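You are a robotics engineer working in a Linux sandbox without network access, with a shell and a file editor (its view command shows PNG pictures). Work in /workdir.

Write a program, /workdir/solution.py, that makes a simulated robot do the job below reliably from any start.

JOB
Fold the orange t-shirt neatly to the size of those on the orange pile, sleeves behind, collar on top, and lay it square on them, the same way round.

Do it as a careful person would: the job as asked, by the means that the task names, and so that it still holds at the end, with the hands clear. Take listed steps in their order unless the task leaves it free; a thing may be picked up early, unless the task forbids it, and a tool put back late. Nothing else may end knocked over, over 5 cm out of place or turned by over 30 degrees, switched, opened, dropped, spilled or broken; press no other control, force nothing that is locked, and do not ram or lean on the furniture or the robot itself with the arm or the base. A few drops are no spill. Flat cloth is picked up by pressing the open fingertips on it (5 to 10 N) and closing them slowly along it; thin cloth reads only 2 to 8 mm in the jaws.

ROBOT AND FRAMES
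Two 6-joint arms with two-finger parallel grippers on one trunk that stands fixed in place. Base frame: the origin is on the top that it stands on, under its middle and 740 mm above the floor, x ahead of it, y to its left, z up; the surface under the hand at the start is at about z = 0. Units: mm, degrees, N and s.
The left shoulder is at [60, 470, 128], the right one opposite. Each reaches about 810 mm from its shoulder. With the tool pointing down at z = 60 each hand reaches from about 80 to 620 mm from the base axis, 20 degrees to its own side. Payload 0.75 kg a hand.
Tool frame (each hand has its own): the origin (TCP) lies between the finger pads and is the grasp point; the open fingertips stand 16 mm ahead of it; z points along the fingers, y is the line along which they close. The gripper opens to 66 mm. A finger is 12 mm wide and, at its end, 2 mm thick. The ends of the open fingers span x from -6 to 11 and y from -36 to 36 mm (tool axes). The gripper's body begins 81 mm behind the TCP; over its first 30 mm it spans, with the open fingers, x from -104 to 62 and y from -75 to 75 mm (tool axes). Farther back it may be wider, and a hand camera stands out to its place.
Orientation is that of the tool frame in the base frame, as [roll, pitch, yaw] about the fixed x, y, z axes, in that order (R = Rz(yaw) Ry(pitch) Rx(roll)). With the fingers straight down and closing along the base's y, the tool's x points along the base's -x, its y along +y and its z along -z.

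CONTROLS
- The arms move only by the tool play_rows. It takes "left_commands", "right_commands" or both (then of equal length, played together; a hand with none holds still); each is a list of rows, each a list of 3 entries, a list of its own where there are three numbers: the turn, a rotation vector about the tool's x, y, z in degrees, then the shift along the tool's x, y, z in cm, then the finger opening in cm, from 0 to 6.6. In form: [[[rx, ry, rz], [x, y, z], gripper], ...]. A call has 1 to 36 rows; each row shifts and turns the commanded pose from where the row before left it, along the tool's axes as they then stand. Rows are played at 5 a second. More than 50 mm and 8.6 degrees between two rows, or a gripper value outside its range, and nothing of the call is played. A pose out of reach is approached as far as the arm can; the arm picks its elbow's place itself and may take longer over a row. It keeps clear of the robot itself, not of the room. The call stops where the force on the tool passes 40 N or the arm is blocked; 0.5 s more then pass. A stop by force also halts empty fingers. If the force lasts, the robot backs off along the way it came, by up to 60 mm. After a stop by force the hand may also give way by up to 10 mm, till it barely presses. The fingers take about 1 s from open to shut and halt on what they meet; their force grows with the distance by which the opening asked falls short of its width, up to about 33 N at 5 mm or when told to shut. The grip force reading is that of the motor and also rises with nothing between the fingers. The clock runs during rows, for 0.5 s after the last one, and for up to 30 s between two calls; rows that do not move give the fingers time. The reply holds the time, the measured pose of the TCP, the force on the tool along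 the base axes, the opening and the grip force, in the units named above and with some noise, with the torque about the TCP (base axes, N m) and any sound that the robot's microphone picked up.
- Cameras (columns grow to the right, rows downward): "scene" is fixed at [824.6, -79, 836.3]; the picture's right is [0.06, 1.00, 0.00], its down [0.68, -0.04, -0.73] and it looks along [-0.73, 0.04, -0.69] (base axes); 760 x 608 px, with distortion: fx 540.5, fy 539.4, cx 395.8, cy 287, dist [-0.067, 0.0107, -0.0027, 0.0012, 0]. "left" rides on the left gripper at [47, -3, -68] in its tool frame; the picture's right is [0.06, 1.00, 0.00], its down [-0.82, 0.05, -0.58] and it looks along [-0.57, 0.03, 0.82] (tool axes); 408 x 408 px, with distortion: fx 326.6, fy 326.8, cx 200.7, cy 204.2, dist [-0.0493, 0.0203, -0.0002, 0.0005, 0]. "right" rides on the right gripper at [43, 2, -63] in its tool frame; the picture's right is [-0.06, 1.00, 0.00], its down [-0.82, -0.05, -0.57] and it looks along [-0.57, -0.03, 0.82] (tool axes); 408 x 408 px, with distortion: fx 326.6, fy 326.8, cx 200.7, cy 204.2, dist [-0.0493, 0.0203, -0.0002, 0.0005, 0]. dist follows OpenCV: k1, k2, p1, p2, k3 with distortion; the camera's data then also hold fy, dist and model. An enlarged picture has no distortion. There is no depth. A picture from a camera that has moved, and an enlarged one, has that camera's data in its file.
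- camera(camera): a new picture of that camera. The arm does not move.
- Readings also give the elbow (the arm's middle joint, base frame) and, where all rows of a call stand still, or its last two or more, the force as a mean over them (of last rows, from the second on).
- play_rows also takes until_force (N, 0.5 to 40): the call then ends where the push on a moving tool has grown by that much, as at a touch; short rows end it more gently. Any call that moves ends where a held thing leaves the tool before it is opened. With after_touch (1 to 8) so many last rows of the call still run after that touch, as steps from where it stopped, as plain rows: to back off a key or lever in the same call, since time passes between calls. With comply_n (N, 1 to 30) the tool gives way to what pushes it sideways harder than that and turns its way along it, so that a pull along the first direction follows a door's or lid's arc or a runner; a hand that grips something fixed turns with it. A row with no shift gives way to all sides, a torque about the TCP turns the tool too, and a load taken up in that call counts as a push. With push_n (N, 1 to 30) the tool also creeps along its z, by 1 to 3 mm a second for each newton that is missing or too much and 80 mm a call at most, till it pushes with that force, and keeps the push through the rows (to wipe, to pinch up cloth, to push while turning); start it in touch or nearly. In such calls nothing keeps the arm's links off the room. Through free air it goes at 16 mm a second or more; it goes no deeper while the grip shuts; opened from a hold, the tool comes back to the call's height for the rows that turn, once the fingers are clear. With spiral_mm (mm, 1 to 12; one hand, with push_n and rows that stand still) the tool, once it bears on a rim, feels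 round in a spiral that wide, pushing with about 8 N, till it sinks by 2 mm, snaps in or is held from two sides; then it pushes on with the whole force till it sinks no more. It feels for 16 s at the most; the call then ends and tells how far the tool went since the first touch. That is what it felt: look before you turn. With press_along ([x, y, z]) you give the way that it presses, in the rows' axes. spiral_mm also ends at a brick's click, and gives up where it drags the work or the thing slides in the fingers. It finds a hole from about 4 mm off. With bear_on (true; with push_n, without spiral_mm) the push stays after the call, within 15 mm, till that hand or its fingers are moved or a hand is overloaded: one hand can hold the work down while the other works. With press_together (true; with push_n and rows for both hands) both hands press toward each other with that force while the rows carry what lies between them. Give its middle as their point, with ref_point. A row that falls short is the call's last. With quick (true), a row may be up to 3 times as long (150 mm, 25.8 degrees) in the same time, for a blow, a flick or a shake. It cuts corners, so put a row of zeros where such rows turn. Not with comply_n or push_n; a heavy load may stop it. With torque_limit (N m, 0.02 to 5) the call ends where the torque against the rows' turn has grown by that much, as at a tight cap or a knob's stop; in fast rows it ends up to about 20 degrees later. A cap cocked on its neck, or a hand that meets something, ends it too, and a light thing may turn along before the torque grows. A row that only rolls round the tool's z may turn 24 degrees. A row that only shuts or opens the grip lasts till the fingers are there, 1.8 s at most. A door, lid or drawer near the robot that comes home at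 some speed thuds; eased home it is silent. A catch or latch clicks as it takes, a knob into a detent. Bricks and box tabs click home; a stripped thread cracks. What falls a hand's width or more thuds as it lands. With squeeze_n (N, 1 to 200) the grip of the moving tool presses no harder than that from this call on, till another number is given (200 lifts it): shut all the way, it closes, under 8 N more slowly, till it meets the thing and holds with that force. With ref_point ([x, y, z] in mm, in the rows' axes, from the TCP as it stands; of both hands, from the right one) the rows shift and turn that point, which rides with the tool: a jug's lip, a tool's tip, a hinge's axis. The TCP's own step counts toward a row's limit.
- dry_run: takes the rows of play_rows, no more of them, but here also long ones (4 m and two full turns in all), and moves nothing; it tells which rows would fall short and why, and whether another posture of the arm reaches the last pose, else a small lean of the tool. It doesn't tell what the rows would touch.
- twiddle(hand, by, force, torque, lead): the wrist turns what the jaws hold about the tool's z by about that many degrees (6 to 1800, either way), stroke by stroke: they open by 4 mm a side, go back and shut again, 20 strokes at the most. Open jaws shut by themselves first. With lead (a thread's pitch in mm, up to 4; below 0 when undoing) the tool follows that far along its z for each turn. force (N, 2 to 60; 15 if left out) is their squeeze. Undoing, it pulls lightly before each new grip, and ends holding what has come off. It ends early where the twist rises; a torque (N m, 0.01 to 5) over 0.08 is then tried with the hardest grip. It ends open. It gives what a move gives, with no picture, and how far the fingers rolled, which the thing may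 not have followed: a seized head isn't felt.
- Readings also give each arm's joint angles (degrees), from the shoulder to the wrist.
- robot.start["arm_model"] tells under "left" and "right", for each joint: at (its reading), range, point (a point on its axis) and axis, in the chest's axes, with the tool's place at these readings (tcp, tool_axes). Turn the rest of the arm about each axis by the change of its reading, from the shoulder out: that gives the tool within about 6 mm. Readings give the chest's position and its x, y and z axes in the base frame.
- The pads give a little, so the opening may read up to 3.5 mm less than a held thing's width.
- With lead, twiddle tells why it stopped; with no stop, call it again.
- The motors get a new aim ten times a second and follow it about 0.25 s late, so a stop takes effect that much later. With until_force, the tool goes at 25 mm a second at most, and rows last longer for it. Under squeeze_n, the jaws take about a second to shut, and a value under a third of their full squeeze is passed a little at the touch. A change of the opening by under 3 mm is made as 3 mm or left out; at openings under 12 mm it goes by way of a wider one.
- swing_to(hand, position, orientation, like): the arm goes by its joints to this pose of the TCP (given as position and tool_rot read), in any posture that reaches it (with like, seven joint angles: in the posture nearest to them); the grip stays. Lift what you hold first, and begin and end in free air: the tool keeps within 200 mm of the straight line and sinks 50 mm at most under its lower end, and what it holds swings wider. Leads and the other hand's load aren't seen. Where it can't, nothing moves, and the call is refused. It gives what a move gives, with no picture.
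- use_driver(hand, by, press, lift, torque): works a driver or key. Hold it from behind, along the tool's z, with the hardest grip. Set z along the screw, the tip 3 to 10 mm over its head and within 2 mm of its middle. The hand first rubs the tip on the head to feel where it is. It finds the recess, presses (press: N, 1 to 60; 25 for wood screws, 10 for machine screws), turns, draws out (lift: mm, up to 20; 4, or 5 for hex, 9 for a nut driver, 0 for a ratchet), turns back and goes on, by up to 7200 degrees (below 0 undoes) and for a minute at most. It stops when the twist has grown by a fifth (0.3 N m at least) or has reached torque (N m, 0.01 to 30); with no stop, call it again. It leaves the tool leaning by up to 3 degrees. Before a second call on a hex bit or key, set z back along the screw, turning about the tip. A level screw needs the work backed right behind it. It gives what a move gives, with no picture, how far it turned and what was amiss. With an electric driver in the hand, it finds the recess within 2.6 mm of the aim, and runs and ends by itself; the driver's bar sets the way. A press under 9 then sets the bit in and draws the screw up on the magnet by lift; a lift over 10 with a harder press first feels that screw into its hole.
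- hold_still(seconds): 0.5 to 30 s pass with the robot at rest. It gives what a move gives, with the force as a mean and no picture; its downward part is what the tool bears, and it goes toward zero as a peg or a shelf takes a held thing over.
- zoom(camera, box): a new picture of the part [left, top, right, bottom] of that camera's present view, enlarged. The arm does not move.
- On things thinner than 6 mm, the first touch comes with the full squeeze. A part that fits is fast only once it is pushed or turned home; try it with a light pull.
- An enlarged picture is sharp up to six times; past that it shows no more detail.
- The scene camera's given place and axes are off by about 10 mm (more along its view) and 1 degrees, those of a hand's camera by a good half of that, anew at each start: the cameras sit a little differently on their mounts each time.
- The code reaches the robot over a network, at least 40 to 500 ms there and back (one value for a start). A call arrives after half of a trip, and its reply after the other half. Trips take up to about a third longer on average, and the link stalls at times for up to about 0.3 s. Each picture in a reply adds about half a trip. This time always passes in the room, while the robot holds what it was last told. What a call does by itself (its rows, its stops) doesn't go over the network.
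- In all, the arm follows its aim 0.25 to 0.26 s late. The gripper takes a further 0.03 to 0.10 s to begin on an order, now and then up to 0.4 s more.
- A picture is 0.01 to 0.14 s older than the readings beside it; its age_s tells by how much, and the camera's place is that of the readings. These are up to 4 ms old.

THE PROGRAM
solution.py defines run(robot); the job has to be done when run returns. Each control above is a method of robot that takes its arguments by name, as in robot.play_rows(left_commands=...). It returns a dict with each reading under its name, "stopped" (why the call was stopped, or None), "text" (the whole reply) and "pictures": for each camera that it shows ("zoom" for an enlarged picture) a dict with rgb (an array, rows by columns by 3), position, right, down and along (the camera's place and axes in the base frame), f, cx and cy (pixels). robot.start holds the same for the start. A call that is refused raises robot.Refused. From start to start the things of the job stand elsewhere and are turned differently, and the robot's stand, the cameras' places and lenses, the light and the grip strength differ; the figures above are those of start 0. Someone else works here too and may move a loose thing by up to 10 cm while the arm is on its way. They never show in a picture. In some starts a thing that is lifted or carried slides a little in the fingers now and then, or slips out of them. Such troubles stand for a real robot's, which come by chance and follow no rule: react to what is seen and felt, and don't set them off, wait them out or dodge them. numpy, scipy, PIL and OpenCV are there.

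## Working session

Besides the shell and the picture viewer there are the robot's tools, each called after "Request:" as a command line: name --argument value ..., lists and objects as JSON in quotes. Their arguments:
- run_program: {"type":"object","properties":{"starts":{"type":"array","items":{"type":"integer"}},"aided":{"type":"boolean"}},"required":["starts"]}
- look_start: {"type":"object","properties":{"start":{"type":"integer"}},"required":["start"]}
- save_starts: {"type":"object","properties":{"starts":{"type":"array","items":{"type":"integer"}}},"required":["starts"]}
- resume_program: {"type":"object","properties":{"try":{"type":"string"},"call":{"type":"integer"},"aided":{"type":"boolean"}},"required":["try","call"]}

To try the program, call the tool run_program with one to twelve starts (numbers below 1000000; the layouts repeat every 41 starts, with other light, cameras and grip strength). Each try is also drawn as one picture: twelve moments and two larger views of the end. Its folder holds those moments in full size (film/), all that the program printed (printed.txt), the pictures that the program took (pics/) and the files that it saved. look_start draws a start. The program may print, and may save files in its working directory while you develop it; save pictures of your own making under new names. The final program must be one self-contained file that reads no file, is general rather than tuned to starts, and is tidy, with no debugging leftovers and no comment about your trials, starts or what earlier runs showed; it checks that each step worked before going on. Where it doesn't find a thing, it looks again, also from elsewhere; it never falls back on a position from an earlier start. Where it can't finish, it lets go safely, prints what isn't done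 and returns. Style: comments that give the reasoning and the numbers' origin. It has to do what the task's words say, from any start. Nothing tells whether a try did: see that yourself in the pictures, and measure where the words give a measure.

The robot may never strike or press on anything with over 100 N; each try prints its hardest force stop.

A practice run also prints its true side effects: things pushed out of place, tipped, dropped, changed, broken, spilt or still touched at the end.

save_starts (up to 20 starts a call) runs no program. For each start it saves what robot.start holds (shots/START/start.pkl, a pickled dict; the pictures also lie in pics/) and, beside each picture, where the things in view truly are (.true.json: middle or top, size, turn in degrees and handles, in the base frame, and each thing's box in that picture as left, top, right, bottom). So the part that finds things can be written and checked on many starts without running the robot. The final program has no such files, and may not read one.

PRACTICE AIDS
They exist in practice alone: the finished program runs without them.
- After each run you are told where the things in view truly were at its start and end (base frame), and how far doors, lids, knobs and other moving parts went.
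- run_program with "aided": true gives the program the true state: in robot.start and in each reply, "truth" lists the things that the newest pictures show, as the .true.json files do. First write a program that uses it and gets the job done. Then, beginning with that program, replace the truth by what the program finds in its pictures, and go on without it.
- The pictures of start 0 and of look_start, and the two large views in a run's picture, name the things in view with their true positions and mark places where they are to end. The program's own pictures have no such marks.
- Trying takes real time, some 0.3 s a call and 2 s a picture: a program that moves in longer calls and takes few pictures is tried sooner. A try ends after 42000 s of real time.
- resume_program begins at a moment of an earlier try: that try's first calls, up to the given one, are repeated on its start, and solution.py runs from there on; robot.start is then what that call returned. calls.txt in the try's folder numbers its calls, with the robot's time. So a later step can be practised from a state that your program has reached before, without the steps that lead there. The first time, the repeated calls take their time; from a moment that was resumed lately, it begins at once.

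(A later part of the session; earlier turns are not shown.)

View /tmp/a.png

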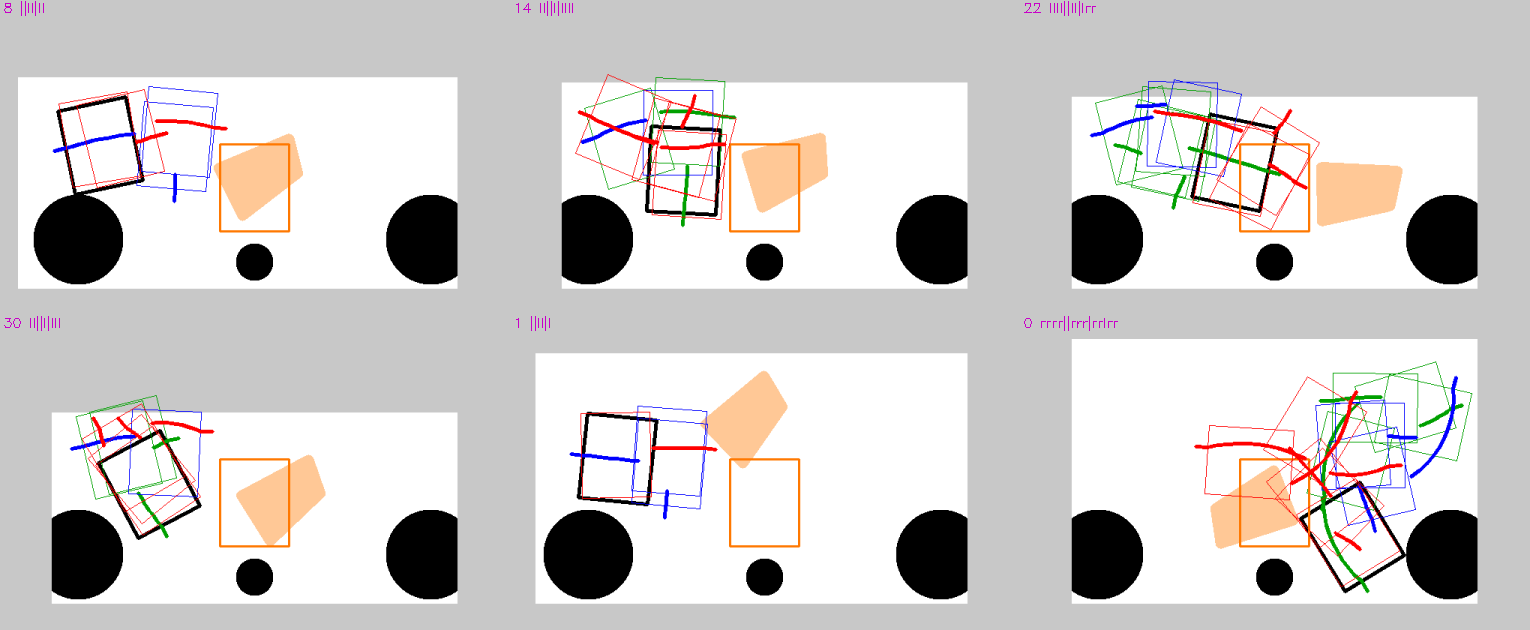

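```bash
cd /workdir/dev; wc -l *.py | tail -50; cat build.sh
```

```text
    41 e24.py
    95 e8.py
    61 e8lib.py
    59 e9.py
     4 ed.py
   134 f.py
    21 fake.py
    13 fin.py
    23 fits.py
   198 g.py
   324 k.py
    17 lay.py
     8 layouts.py
    96 lib0.py
    28 looks.py
   458 m.py
   143 p.py
     8 peeks.py
    21 pushes.py
    22 r.py
   110 s.py
    11 sc.py
     5 sn.py
    28 t10.py
     3 t11.py
    22 t12.py
    23 t13.py
    15 t14.py
    16 t15.py
    40 t16.py
    18 t17.py
    21 t18.py
    18 t19.py
    16 t20.py
    12 t21.py
    10 t22.py
    17 t23.py
    12 t24.py
    13 t7.py
    22 t8.py
     4 t9.py
    19 tr.py
    18 tr2.py
   146 u.py
   199 v.py
    35 vis0.py
   102 w.py
   110 y.py
   290 z.py
  4132 total
#!/bin/bash
# usage: build.sh files...   (concatenates into solution.py)
cd /workdir/dev; cat "$@" > ../solution.py; python -m py_compile ../solution.py && wc -l ../solution.py
```

```bash
cd /workdir/dev; cat m.py
```

```text
# ---------------------------------------------------------------------------
# The job
# ---------------------------------------------------------------------------

PILE_TOP = 42.0
FOLDED_Z, FOLDED_TOP = 15.0, 36.0  # the height of a folded shirt's outline, and of its top
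FLAT_ENOUGH = 24.0                 # mm of flaws that the folds hide
SIZE_MM, STRAY_MM = 20.0, 14.0     # the job allows 25 mm for size and edges and 15 for what sticks out
ROUNDED = 6.0                      # seen from above, the pile's rounded edges make it this much too small
HOME_MM, HOME_DEGREES = 20.0, 9.0  # the pile is back in its place; well inside what the job allows
PILE_SPARE = 220.0                 # the table goes on this far beyond the middle of a pile
ROUNDS, GRIPS = 6, 70              # how often the folding is begun, and cloth is gripped, at the most


class GiveUp(Exception):
    """The job cannot be finished."""


class Misfolded(Exception):
    """The shirt has to be spread anew."""


class Job:
    def __init__(self, robot):
        self.arms = Arms(robot)
        self.eyes = Eyes(robot, self.arms)
        self.folds = Folds()
        self.pile = self.room = self.far_edge = None
        self.home = None               # where the pile lay before it was first pushed
        self.table = self.mask = None  # the newest map of the shirt, and where it covers the table, if it does
        self.grips_left = GRIPS
        self.looks = 0  #D

    # --- Finding things

    def survey(self):
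        """A map of all the table in front of the robot."""
        x, y = GRID[..., 0], GRID[..., 1]
        front = (x > 0) & (x < 700) & (np.abs(y) < 520) & (TO_ROBOT > 30)
        self.arms.go_park()
        table = TableMap([self.eyes.take('scene')], z=FEATURE_Z)
        return self.eyes.fill(table, lambda seen: front | grown(seen.orange, 30), 8)

    def calibrate(self):
        """Finds the joints' and cameras' errors from many views of the cloth, then the pile and the
        table's edge. Returns the shirt's outline."""
        for seed in range(4):
            table = self.survey()
            centres = [middle_of(mask) for mask in pieces(table.orange, neck=35)]
            views = list(table.views)
            for hand in HANDS if centres else ():
                self.arms.go_park(other(hand))
                views += self.eyes.varied_views(hand, centres, 9 + 2 * seed, 7 * seed)
            pairs = matched_rays(views, centres)
            if not pairs:
                continue
            errors, gaps = fit_errors(views, pairs)
            log('calibrated', len(gaps), np.median(gaps), errors)  #D
            # A good fit has thousands of pairs of rays, which meet within a millimetre.
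            if len(gaps) < 600 or np.median(gaps) > 1.5:
                continue
            self.eyes.errors = errors
            self.arms.offset = {hand: errors[hand][:6] for hand in HANDS}
            views = [view.correct(errors) for view in views]
            pile, others = find_pile(TableMap(views, z=FEATURE_Z))
            if pile and others:
                self.far_edge = TableMap(views, z=0.0).far_edge()
                pile.top = PILE_TOP
                self.set_pile(pile)
                return outline(others[0])
        raise GiveUp('the pile and the loose shirt were not both found')

    def set_pile(self, pile):
        if self.home is None:
            FREE_Y[:] = np.percentile([*FREE_Y, pile.centre[1] + np.sign(pile.centre[1]) * (PILE_SPARE + WALL_GAP)], [0, 100])
        self.pile, self.room = pile, Room(pile, self.far_edge)
        log('pile', pile.pose, '%.0f x %.0f' % (pile.width, pile.length), 'edge', self.far_edge, self.true_pile())  #D

    def true_pile(self):  #D
        return [np.array([*t['centre'][:2], wrap(t['yaw'] + 90.0)]) for t in self.arms.reply.get('truth', []) if 'folded' in t['name']]  #D

    def see_stack(self, expected, shirt=None):
        """The stack that is nearest to where it is expected, and its mask. shirt: a mask to leave out."""
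        near = polygon_mask(expected.corners(margin=30))
        off_shirt = np.ones_like(near) if shirt is None else ~grown(shirt, 8)
        self.arms.go_park()
        table = TableMap(z=expected.top - 10)
        for region, squarest in ((near, 0.7), (self.room.to_edge > 0, 0.7), (near, 0.0)):
            self.eyes.fill(table, lambda seen: (region | grown(seen.orange & off_shirt, 20)) & (TO_ROBOT > 20), 4)
            found = [mask for mask in pieces(table.orange & off_shirt, neck=35) if squareness(mask) > squarest]
            if found:
                self.note('pile', table, centre=expected.centre)  #D
                mask = closed(min(found, key=lambda mask: distance(middle_of(mask), expected.centre)))
                shown = print_place(table, mask)
                return Stack.around(mask, shown[1] if shown else expected.up, expected.top), mask
        raise GiveUp('the pile is not to be seen')

    def measure_pile(self, expected):
        """Finds the pile anew, from straight above."""
        seen, _ = self.see_stack(expected, self.mask)
        log('  seen', seen.pose, '%.0f x %.0f' % (seen.width, seen.length), 'expected', expected.pose)  #D
        self.set_pile(seen if self.home is None else expected.at(seen.pose))

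    def note(self, tag, table, **more):  #D
        self.looks += 1  #D
        dump('look%02d' % self.looks, dict(views=[v.__dict__ for v in table.views], pile=self.pile.__dict__, home=self.home and self.home.__dict__, free=FREE_Y, edge=self.far_edge, errors=self.eyes.errors, truth=self.arms.reply.get('truth'), commanded=self.arms.commanded, clock=self.arms.reply['clock'], marks=getattr(self, 'marks', []), tag=tag, z=table.z, **more))  #D
        log('LOOK', self.looks, tag, len(table.views), 't', self.arms.reply['clock'], time.strftime('%H:%M'), [(t['centre'], t.get('top_z'), t.get('lies_open')) for t in self.arms.reply.get('truth', []) if 'neck' in t])  #D

    def find_shirt(self, expected, z=CLOTH_Z):
        """Maps the shirt, which is expected round these points of the table. Tells whether it was seen."""
        near = grown(hull_of(expected), 20)
        off_pile = ~polygon_mask(self.pile.corners(margin=14))
        free = (self.room.to_things > 10) & (self.room.to_edge > -40)
        self.arms.go_park()
        table = TableMap(z=z, pile=self.pile)
        for region in (near, free):
            self.eyes.fill(table, lambda seen: free & (region | grown(seen.orange & off_pile, 30)), 6)
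            if found := pieces(table.orange & off_pile):
                self.table, self.mask = table, found[0]
                self.note(getattr(self, 'tag', ''), table)  #D
                return True
        return False

    def look(self, expected, z=CLOTH_Z):
        if not self.find_shirt(expected, z):
            raise GiveUp('the shirt is not to be seen')

    # --- Handling

    def attempt(self, moves, carry):
        """Runs moves, which grip, carry and let go; lets go whatever happens. Tells whether all went as planned."""
        self.grips_left -= 1
        if self.grips_left < 0:
            raise GiveUp('too many tries')
        log('CARRY', self.tag, '%.2f' % carry.strain, {h: (w[0, :4], w[-1, :4]) for h, w in carry.ways.items()})  #D
        self.marks = [w[i, :2] for w in carry.ways.values() for i in (0, -1)]  #D
        try:
            moves(self.arms, carry)
            return True
        except Blocked as trouble:
            log('BLOCKED', trouble)  #D
            release(self.arms, list(carry.paths), min(carry.opening - 16, 40))
            return False

    def carry_out(self, carry, z=CLOTH_Z):
        """Pinches, carries, lets go and looks."""
        done = self.attempt(pinch_and_carry, carry)
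        self.look(carry.footprint if done and carry.footprint is not None else outline(self.mask), z)
        return done

    # --- The pile

    def slide_pile(self, arrived, plan_haul, most):
        """Pushes the pile, and looks after each push, until arrived(pile). Tells whether it did."""
        if self.home is None and not arrived(self.pile):
            # Someone may have moved it since it was found; its place is where it lies now.
            self.measure_pile(self.pile)
        haul = None
        for _ in range(most):
            if arrived(self.pile):
                return True
            self.home = self.home or self.pile
            t0 = time.time()  #D
            haul = haul or plan_haul()
            carry = haul.next_push(self.pile)
            log('PUSH', carry and list(carry.paths), '%.1f s' % (time.time() - t0))  #D
            if carry is None:
                return False
            try:
                push(self.arms, carry)
            except Blocked as trouble:
                log('BLOCKED', trouble)  #D
                let_go(self.arms, list(carry.paths), FULLY_OPEN)
            self.measure_pile(self.pile.at(carry.leads_to))
        return arrived(self.pile)

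    def off_home(self, poses):
        """Below 1 where the pile is back in its place."""
        return np.maximum(distance(poses[..., :2], self.home.centre) / HOME_MM,
                          np.abs(wrap(poses[..., 2] - self.home.pose[2])) / HOME_DEGREES)

    def haul_home(self, shirt=None):
        return Haul(self.room, self.pile, shirt, lambda poses: np.where(self.off_home(poses) < 0.9, self.off_home(poses), np.inf))

    def haul_to(self, stack):
        """To where the folded shirt can be laid on the pile, with the way home in mind."""
        home = self.haul_home()
        return Haul(self.room, self.pile, stack, lambda poses: transfer_costs(stack, self.pile, poses) + home.remaining(poses) / 2)

    def make_room(self):
        """Slides the pile off the place where the shirt is to lie flat."""
        place = fold_place(self.room)
        to_shirt = signed_distance(hull_of(place.unfolded(PATTERN)))

        def gaps(poses):
            return map_value(to_shirt, placed(self.pile.rim(), poses[..., :2], directions_of(poses[..., 2]))).min(-1)

        def haul_aside():
            onward = self.haul_to(folded_at(place, self.pile))
            return Haul(self.room, self.pile, box_round(self.mask), lambda poses: np.where(
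                gaps(poses) > 24, onward.remaining(poses) + np.maximum(60 - gaps(poses), 0) / 40, np.inf))

        self.slide_pile(lambda pile: gaps(pile.pose) > 14, haul_aside, most=8)

    def return_pile(self):
        if self.home is None:
            return
        self.slide_pile(lambda pile: self.off_home(pile.pose) < 1.25, lambda: self.haul_home(box_round(self.mask)), most=18)
        log('  HOME', '%.2f' % self.off_home(self.pile.pose), self.home.pose, self.pile.pose)  #D
        if self.off_home(self.pile.pose) > 2:
            raise GiveUp('the pile is not back in its place')

    # --- Spreading

    def spread(self):
        """Lays the shirt out until it is flat, front down and where it can be folded. Returns how it lies."""
        last, kinds = None, []
        while True:
            self.make_room()
            marks = [middle_of(mark) if area(mark) > least else None
                     for mark, least in zip(print_marks(self.table, self.mask), (400, 150))]
            kind = kinds[-1] if kinds else None
            if kind == 'hem':
                place = fold_place(self.room)
                flat = tracked(fit_lie(self.mask, [[*place.origin, place.angle]]), self.mask, (1, -1))
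                log('  flat? flaws %.0f' % flaws(flat, self.mask), flat.unfolded(np.zeros(2)), flat.angle, marks)  #D
                if marks[0] is not None:
                    last.side = -last.side
                elif flaws(flat, self.mask) < FLAT_ENOUGH:
                    return flat
            # What has been tried again and again is left out, so that the shirt gets hung up anew.
            worn = {each for each, most in (('hem', 3), ('across', 3), ('cuffs', 3), ('ends', 4), ('missed', 3))
                    if kinds.count(each) >= most}
            carry = None
            if not worn:
                lie = self.folds.lie(self.mask)
                front = facing(lie, marks, kind == 'cuffs' or kind in ('hem', 'across'))
                log('  area %.0f match %.2f front %d marks %s' % (area(self.mask) / 1000, lie.match, front, marks))  #D
                if kind in ('hem', 'across'):
                    carry = self.lay_by_hem(self.hem_again(last), last.side)
                if not carry and lie.match > 0.84:
                    carry = self.lay_by_fit(lie, front)
                if not carry and kinds:
                    carry = self.lay_by_ends()
            if not carry:
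                carry, kinds = self.hang(last if kind == 'hang' else None), []
            self.tag = carry.kind  #D
            kinds.append(carry.kind if self.carry_out(carry) else 'missed')
            last = carry

    def hem_again(self, last):
        """The grips at the hem's corners, which the last lay has left on top and in front; None if they are not there."""
        grips = []
        for released, opposite in zip(last.released, last.released[::-1]):
            aside = unit(released - opposite)
            outward = unit(last.direction + aside)
            corner = corner_near(self.mask, released + 24 * outward, outward)
            if distance(corner, released) > 70:
                return None
            grips.append(corner - HEM_GRIP[0] * last.direction - (HEM - HEM_GRIP)[1] * aside)
        return grips

    def lay_by_hem(self, grips, side):
        """side: toward which side of the grips' line the hands must lead for the front to end down."""
        if grips is None:
            return None
        lays = Lays(self.room, grips, 2 * HEM_GRIP[1] + 6, HEM_DROP, (side,), HEM_OPENING)
        return named('hem', lays.onto(fold_place(self.room))) or named('across', lays.crosswise())

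    def lay_by_fit(self, lie, front):
        """The hem's corners make the shirt flat; the cuffs, or a corner and the far cuff, bring them out."""
        def grips(*corners):
            if all(lie.is_free(mirrored(corner, side)) for corner, _, side in corners):
                return [corner_grip(lie, self.mask, mirrored(corner, side), mirrored(grip, side)) for corner, grip, side in corners]
            return None

        carry = self.lay_by_hem(grips((HEM, HEM_GRIP, 1), (HEM, HEM_GRIP, -1)), front)
        # On a shirt that is nearly flat the cuffs lie tucked under.
        if area(self.mask) > 0.8 * area(PATTERN_DISTANCE < 0):
            return carry
        if not carry and (cuffs := grips((CUFF_TOP, CUFF_GRIP, 1), (CUFF_TOP, CUFF_GRIP, -1))):
            carry = named('cuffs', Lays(self.room, cuffs, 2 * CUFF_GRIP[1], CUFF_DROP, (-front,)).anywhere(by_cuffs=True))
        for side in (1, -1):
            if not carry and (ends := grips((HEM, CORNER_GRIP, side), (CUFF_TOP, CUFF_GRIP, -side))):
                carry = named('ends', Lays(self.room, ends, 480.0, ENDS_DROP).anywhere())
        return carry

    def lay_by_ends(self):
        """Laid in a line, the shirt has a hem corner at one end and the far cuff at the other."""
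        ends = farthest_pair(self.mask)
        if distance(*ends) < 455 or area(self.mask) > 0.8 * area(PATTERN_DISTANCE < 0):
            return None
        grips = [tip_near(self.mask, end)[0] for end in ends]
        apart_now = distance(*grips)
        return named('ends', Lays(self.room, grips, max(min(apart_now + 35, 485), apart_now + 5), ENDS_DROP).anywhere())

    def hang(self, last):
        """Hangs the shirt up by what stands out most; after such a lay that is the end that trailed."""
        points = outline(self.mask)[::4]
        away_from = next(iter(last.ways.values()))[-1, :2] if last else middle_of(self.mask)
        tried = []
        for point in points[np.argsort(-distance(points, away_from))]:
            if all(distance(point, earlier) > 50 for earlier in tried):
                tried.append(point)
                if carry := plan_line(self.room, *tip_near(self.mask, point)):
                    return named('hang', carry)
        raise GiveUp('the shirt is out of reach')

    # --- Folding

    def fold_side(self, lie, side, open_sides, shift):
        """Folds one side onto the back, shift farther out than usual. Returns the Lie, which may have moved."""
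        def line_at(x):
            return self.pile.width / 2 + SIDE_SPARE + shift - HEM_TAPER * (SLEEVE_X - x) / (SLEEVE_X - HEM_BITE)

        for _ in range(5):
            corner = lie.unfolded(np.array([120.0, side * min(side_edges(lie, self.mask, side, [120])[0] - 25, 130)]))
            hem_x = 120 - edge_at(self.mask, corner, -lie.up) + HEM_BITE
            stations = np.r_[np.arange(hem_x - 12, 235, 12), np.arange(245.0, 360, 12)]
            over = side_edges(lie, self.mask, side, stations) - line_at(stations) - np.where(stations < 150, 8, 0)
            log('  side', side, 'hem_x %.0f' % hem_x, lie.unfolded(np.zeros(2)), '%.1f' % lie.angle, 'over', over.round())  #D
            grips = []
            for part, usual in ((stations < 240, hem_x), (stations > 240, SLEEVE_X)):
                if over[part].max() > STICKS_OUT:
                    x = usual if np.interp(usual, stations, over) > 0.6 * over[part].max() else stations[part][over[part].argmax()]
                    reach = side_edges(lie, self.mask, side, [x])[0]
                    # A small flap springs back unless it is taken well over.
                    grips.append((x, reach, min(2 * line_at(x) + SIDE_LOOP - max(reach, HEM[1] * (reach > 130)), reach - 65)))
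            if not grips:
                return lie
            carry = plan_side_fold(lie, side, grips, self.pile) or plan_side_fold(lie, side, grips[-1:], self.pile)
            if carry is None:
                break
            self.tag = 'side%+d' % side  #D
            log('  grips', np.array(grips))  #D
            self.carry_out(carry)
            lie = tracked(lie, self.mask, open_sides)
        raise Misfolded

    def fold(self, lie):
        """Folds both sides onto the back and the collar's half over the hem."""
        # A fold draws the shirt toward its side, so the side that is nearer to the middle goes first.
        first = -1 if lie.unfolded(np.zeros(2))[1] > 0 else 1
        lie = self.fold_side(lie, first, (-first,), 0.0)
        narrow = self.pile.width / 2 + SIDE_SPARE - side_edges(lie, self.mask, first, [250, 300, 350]).mean()
        lie = self.fold_side(lie, -first, (), np.clip(0.7 * narrow, -10, 10))
        self.fold_across(lie)

    def fold_across(self, lie):
        for _ in range(3):
            lie = along_strip(lie, self.mask)
            feet = [lie.unfolded(np.array([200.0, side * SHOULDER_Y])) for side in (1, -1)]
            lengths = [edge_at(self.mask, foot, lie.up) for foot in feet]
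            log('  shoulders', lengths, lie.unfolded(np.zeros(2)), lie.angle, [side_edges(lie, self.mask, s, [50, 120, 190, 250, 300, 350, 390]) for s in (1, -1)])  #D
            carry = min(lengths) > 185 and plan_cross_fold(
                lie, [foot + length * lie.up for foot, length in zip(feet, lengths)], self.pile.length)
            if not carry:
                break
            self.tag = 'cross'  #D
            carry.footprint = folded_at(lie, self.pile).corners()
            if self.carry_out(carry, FOLDED_Z):
                return
        raise Misfolded

    def folded_shirt(self, lenience):
        """The folded shirt on the table, if it is neat: of the pile's size, the print in its middle."""
        self.mask = closed(self.mask)
        stack = printed_stack(self.table, self.mask)
        if stack is None:
            raise Misfolded
        off_middle = stack.local(print_place(self.table, self.mask)[0])[1]
        misfit = np.array([stack.width - self.pile.width, stack.length - self.pile.length]) - ROUNDED
        flaw = max(np.abs([*misfit, off_middle]).max() / SIZE_MM, sticking_out(stack, self.mask) / STRAY_MM)
        log('  dark from collar end %.0f' % (stack.length / 2 - stack.local(middle_of(print_marks(self.table, self.mask)[1]))[0]))  #D
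        log('  folded %.0f x %.0f sticks %.0f square %.2f flaw %.2f' % (stack.width, stack.length, sticking_out(stack, self.mask), squareness(self.mask), flaw), stack.pose, 'print', stack.local(print_place(self.table, self.mask)[0]))  #D
        planned = folded_at(fold_place(self.room), self.pile)
        if flaw > lenience or distance(stack.corners(), planned.corners()).max() > 100:
            raise Misfolded
        stack.top = FOLDED_TOP
        return stack

    # --- Onto the pile

    def put_on_pile(self, stack, lenience):
        """Brings the pile within reach and lays the folded shirt on it. Tells whether it lies well there."""
        def planned(pile):
            return plan_transfer(stack, self.mask, pile)

        self.measure_pile(self.pile)
        self.slide_pile(planned, partial(self.haul_to, stack), most=14)
        carry = planned(self.pile)
        if carry is None:
            raise GiveUp('the pile cannot be brought within reach of both hands')
        self.tag = 'transfer'  #D
        done = self.attempt(transfer, carry)
        if done:
            pat(self.arms, self.pile)
        higher = self.pile.at(self.pile.pose)
        higher.top += FOLDED_TOP
        laid, mask = self.see_stack(higher)
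        edges = np.abs(self.pile.local(laid.centre)) + np.abs([laid.length - higher.length, laid.width - higher.width]) / 2
        flaw = max(edges.max() / (SIZE_MM + 3), sticking_out(laid, mask) / (STRAY_MM + 5), abs(wrap(laid.pose[2] - higher.pose[2])) / 8)
        log('  LAID flaw %.2f %.0f x %.0f sticks %.0f' % (flaw, laid.width, laid.length, sticking_out(laid, mask)), self.pile.local(laid.centre), '%.1f' % wrap(laid.pose[2] - higher.pose[2]))  #D
        if done and flaw < lenience:
            self.mask = None
            self.set_pile(higher.at(laid.pose))
            return True
        self.home = self.home or self.pile
        if done or not self.find_shirt(np.vstack([stack.corners(), outline(mask)]), FOLDED_Z):
            self.take_off_pile()
        self.measure_pile(self.pile)
        return False

    def take_off_pile(self):
        """Lifts the shirt off the pile by a shoulder, and lays it on the table."""
        for side in (1, -1):
            shoulder = self.pile.point(np.array([self.pile.length / 2 - 45, side * 50.0]))
            if carry := plan_line(self.room, shoulder, heading(self.pile.up) + 90, self.pile.top + 8):
                self.tag = 'off'  #D
                self.attempt(pinch_and_carry, carry)
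                if self.find_shirt(carry.footprint):
                    return
        self.mask = None
        raise GiveUp('the shirt does not lie neatly on the pile')

    def fold_onto_pile(self):
        self.look(self.calibrate())
        # In the last round a nearly neat shirt on the pile is better than none.
        for lenience in [1.0] * (ROUNDS - 1) + [1.5]:
            with suppress(Misfolded):
                self.fold(self.spread())
                while not self.put_on_pile(self.folded_shirt(lenience), lenience):
                    continue
                if lenience > 1:
                    print('The shirt is on the pile, but may not be quite neat.')
                return
            log('MISFOLDED')  #D
        raise GiveUp('the shirt would not fold neatly')


def named(kind, carry):
    if carry:
        carry.kind = kind
    return carry


def run(robot):
    job = Job(robot)
    job.grips_left = 36  #D
    for step in (job.fold_onto_pile, job.return_pile):
        try:
            step()
        except GiveUp as reason:
            log('GIVE UP', reason)  #D
            print('Not done:', reason)
    job.arms.go_park()
```

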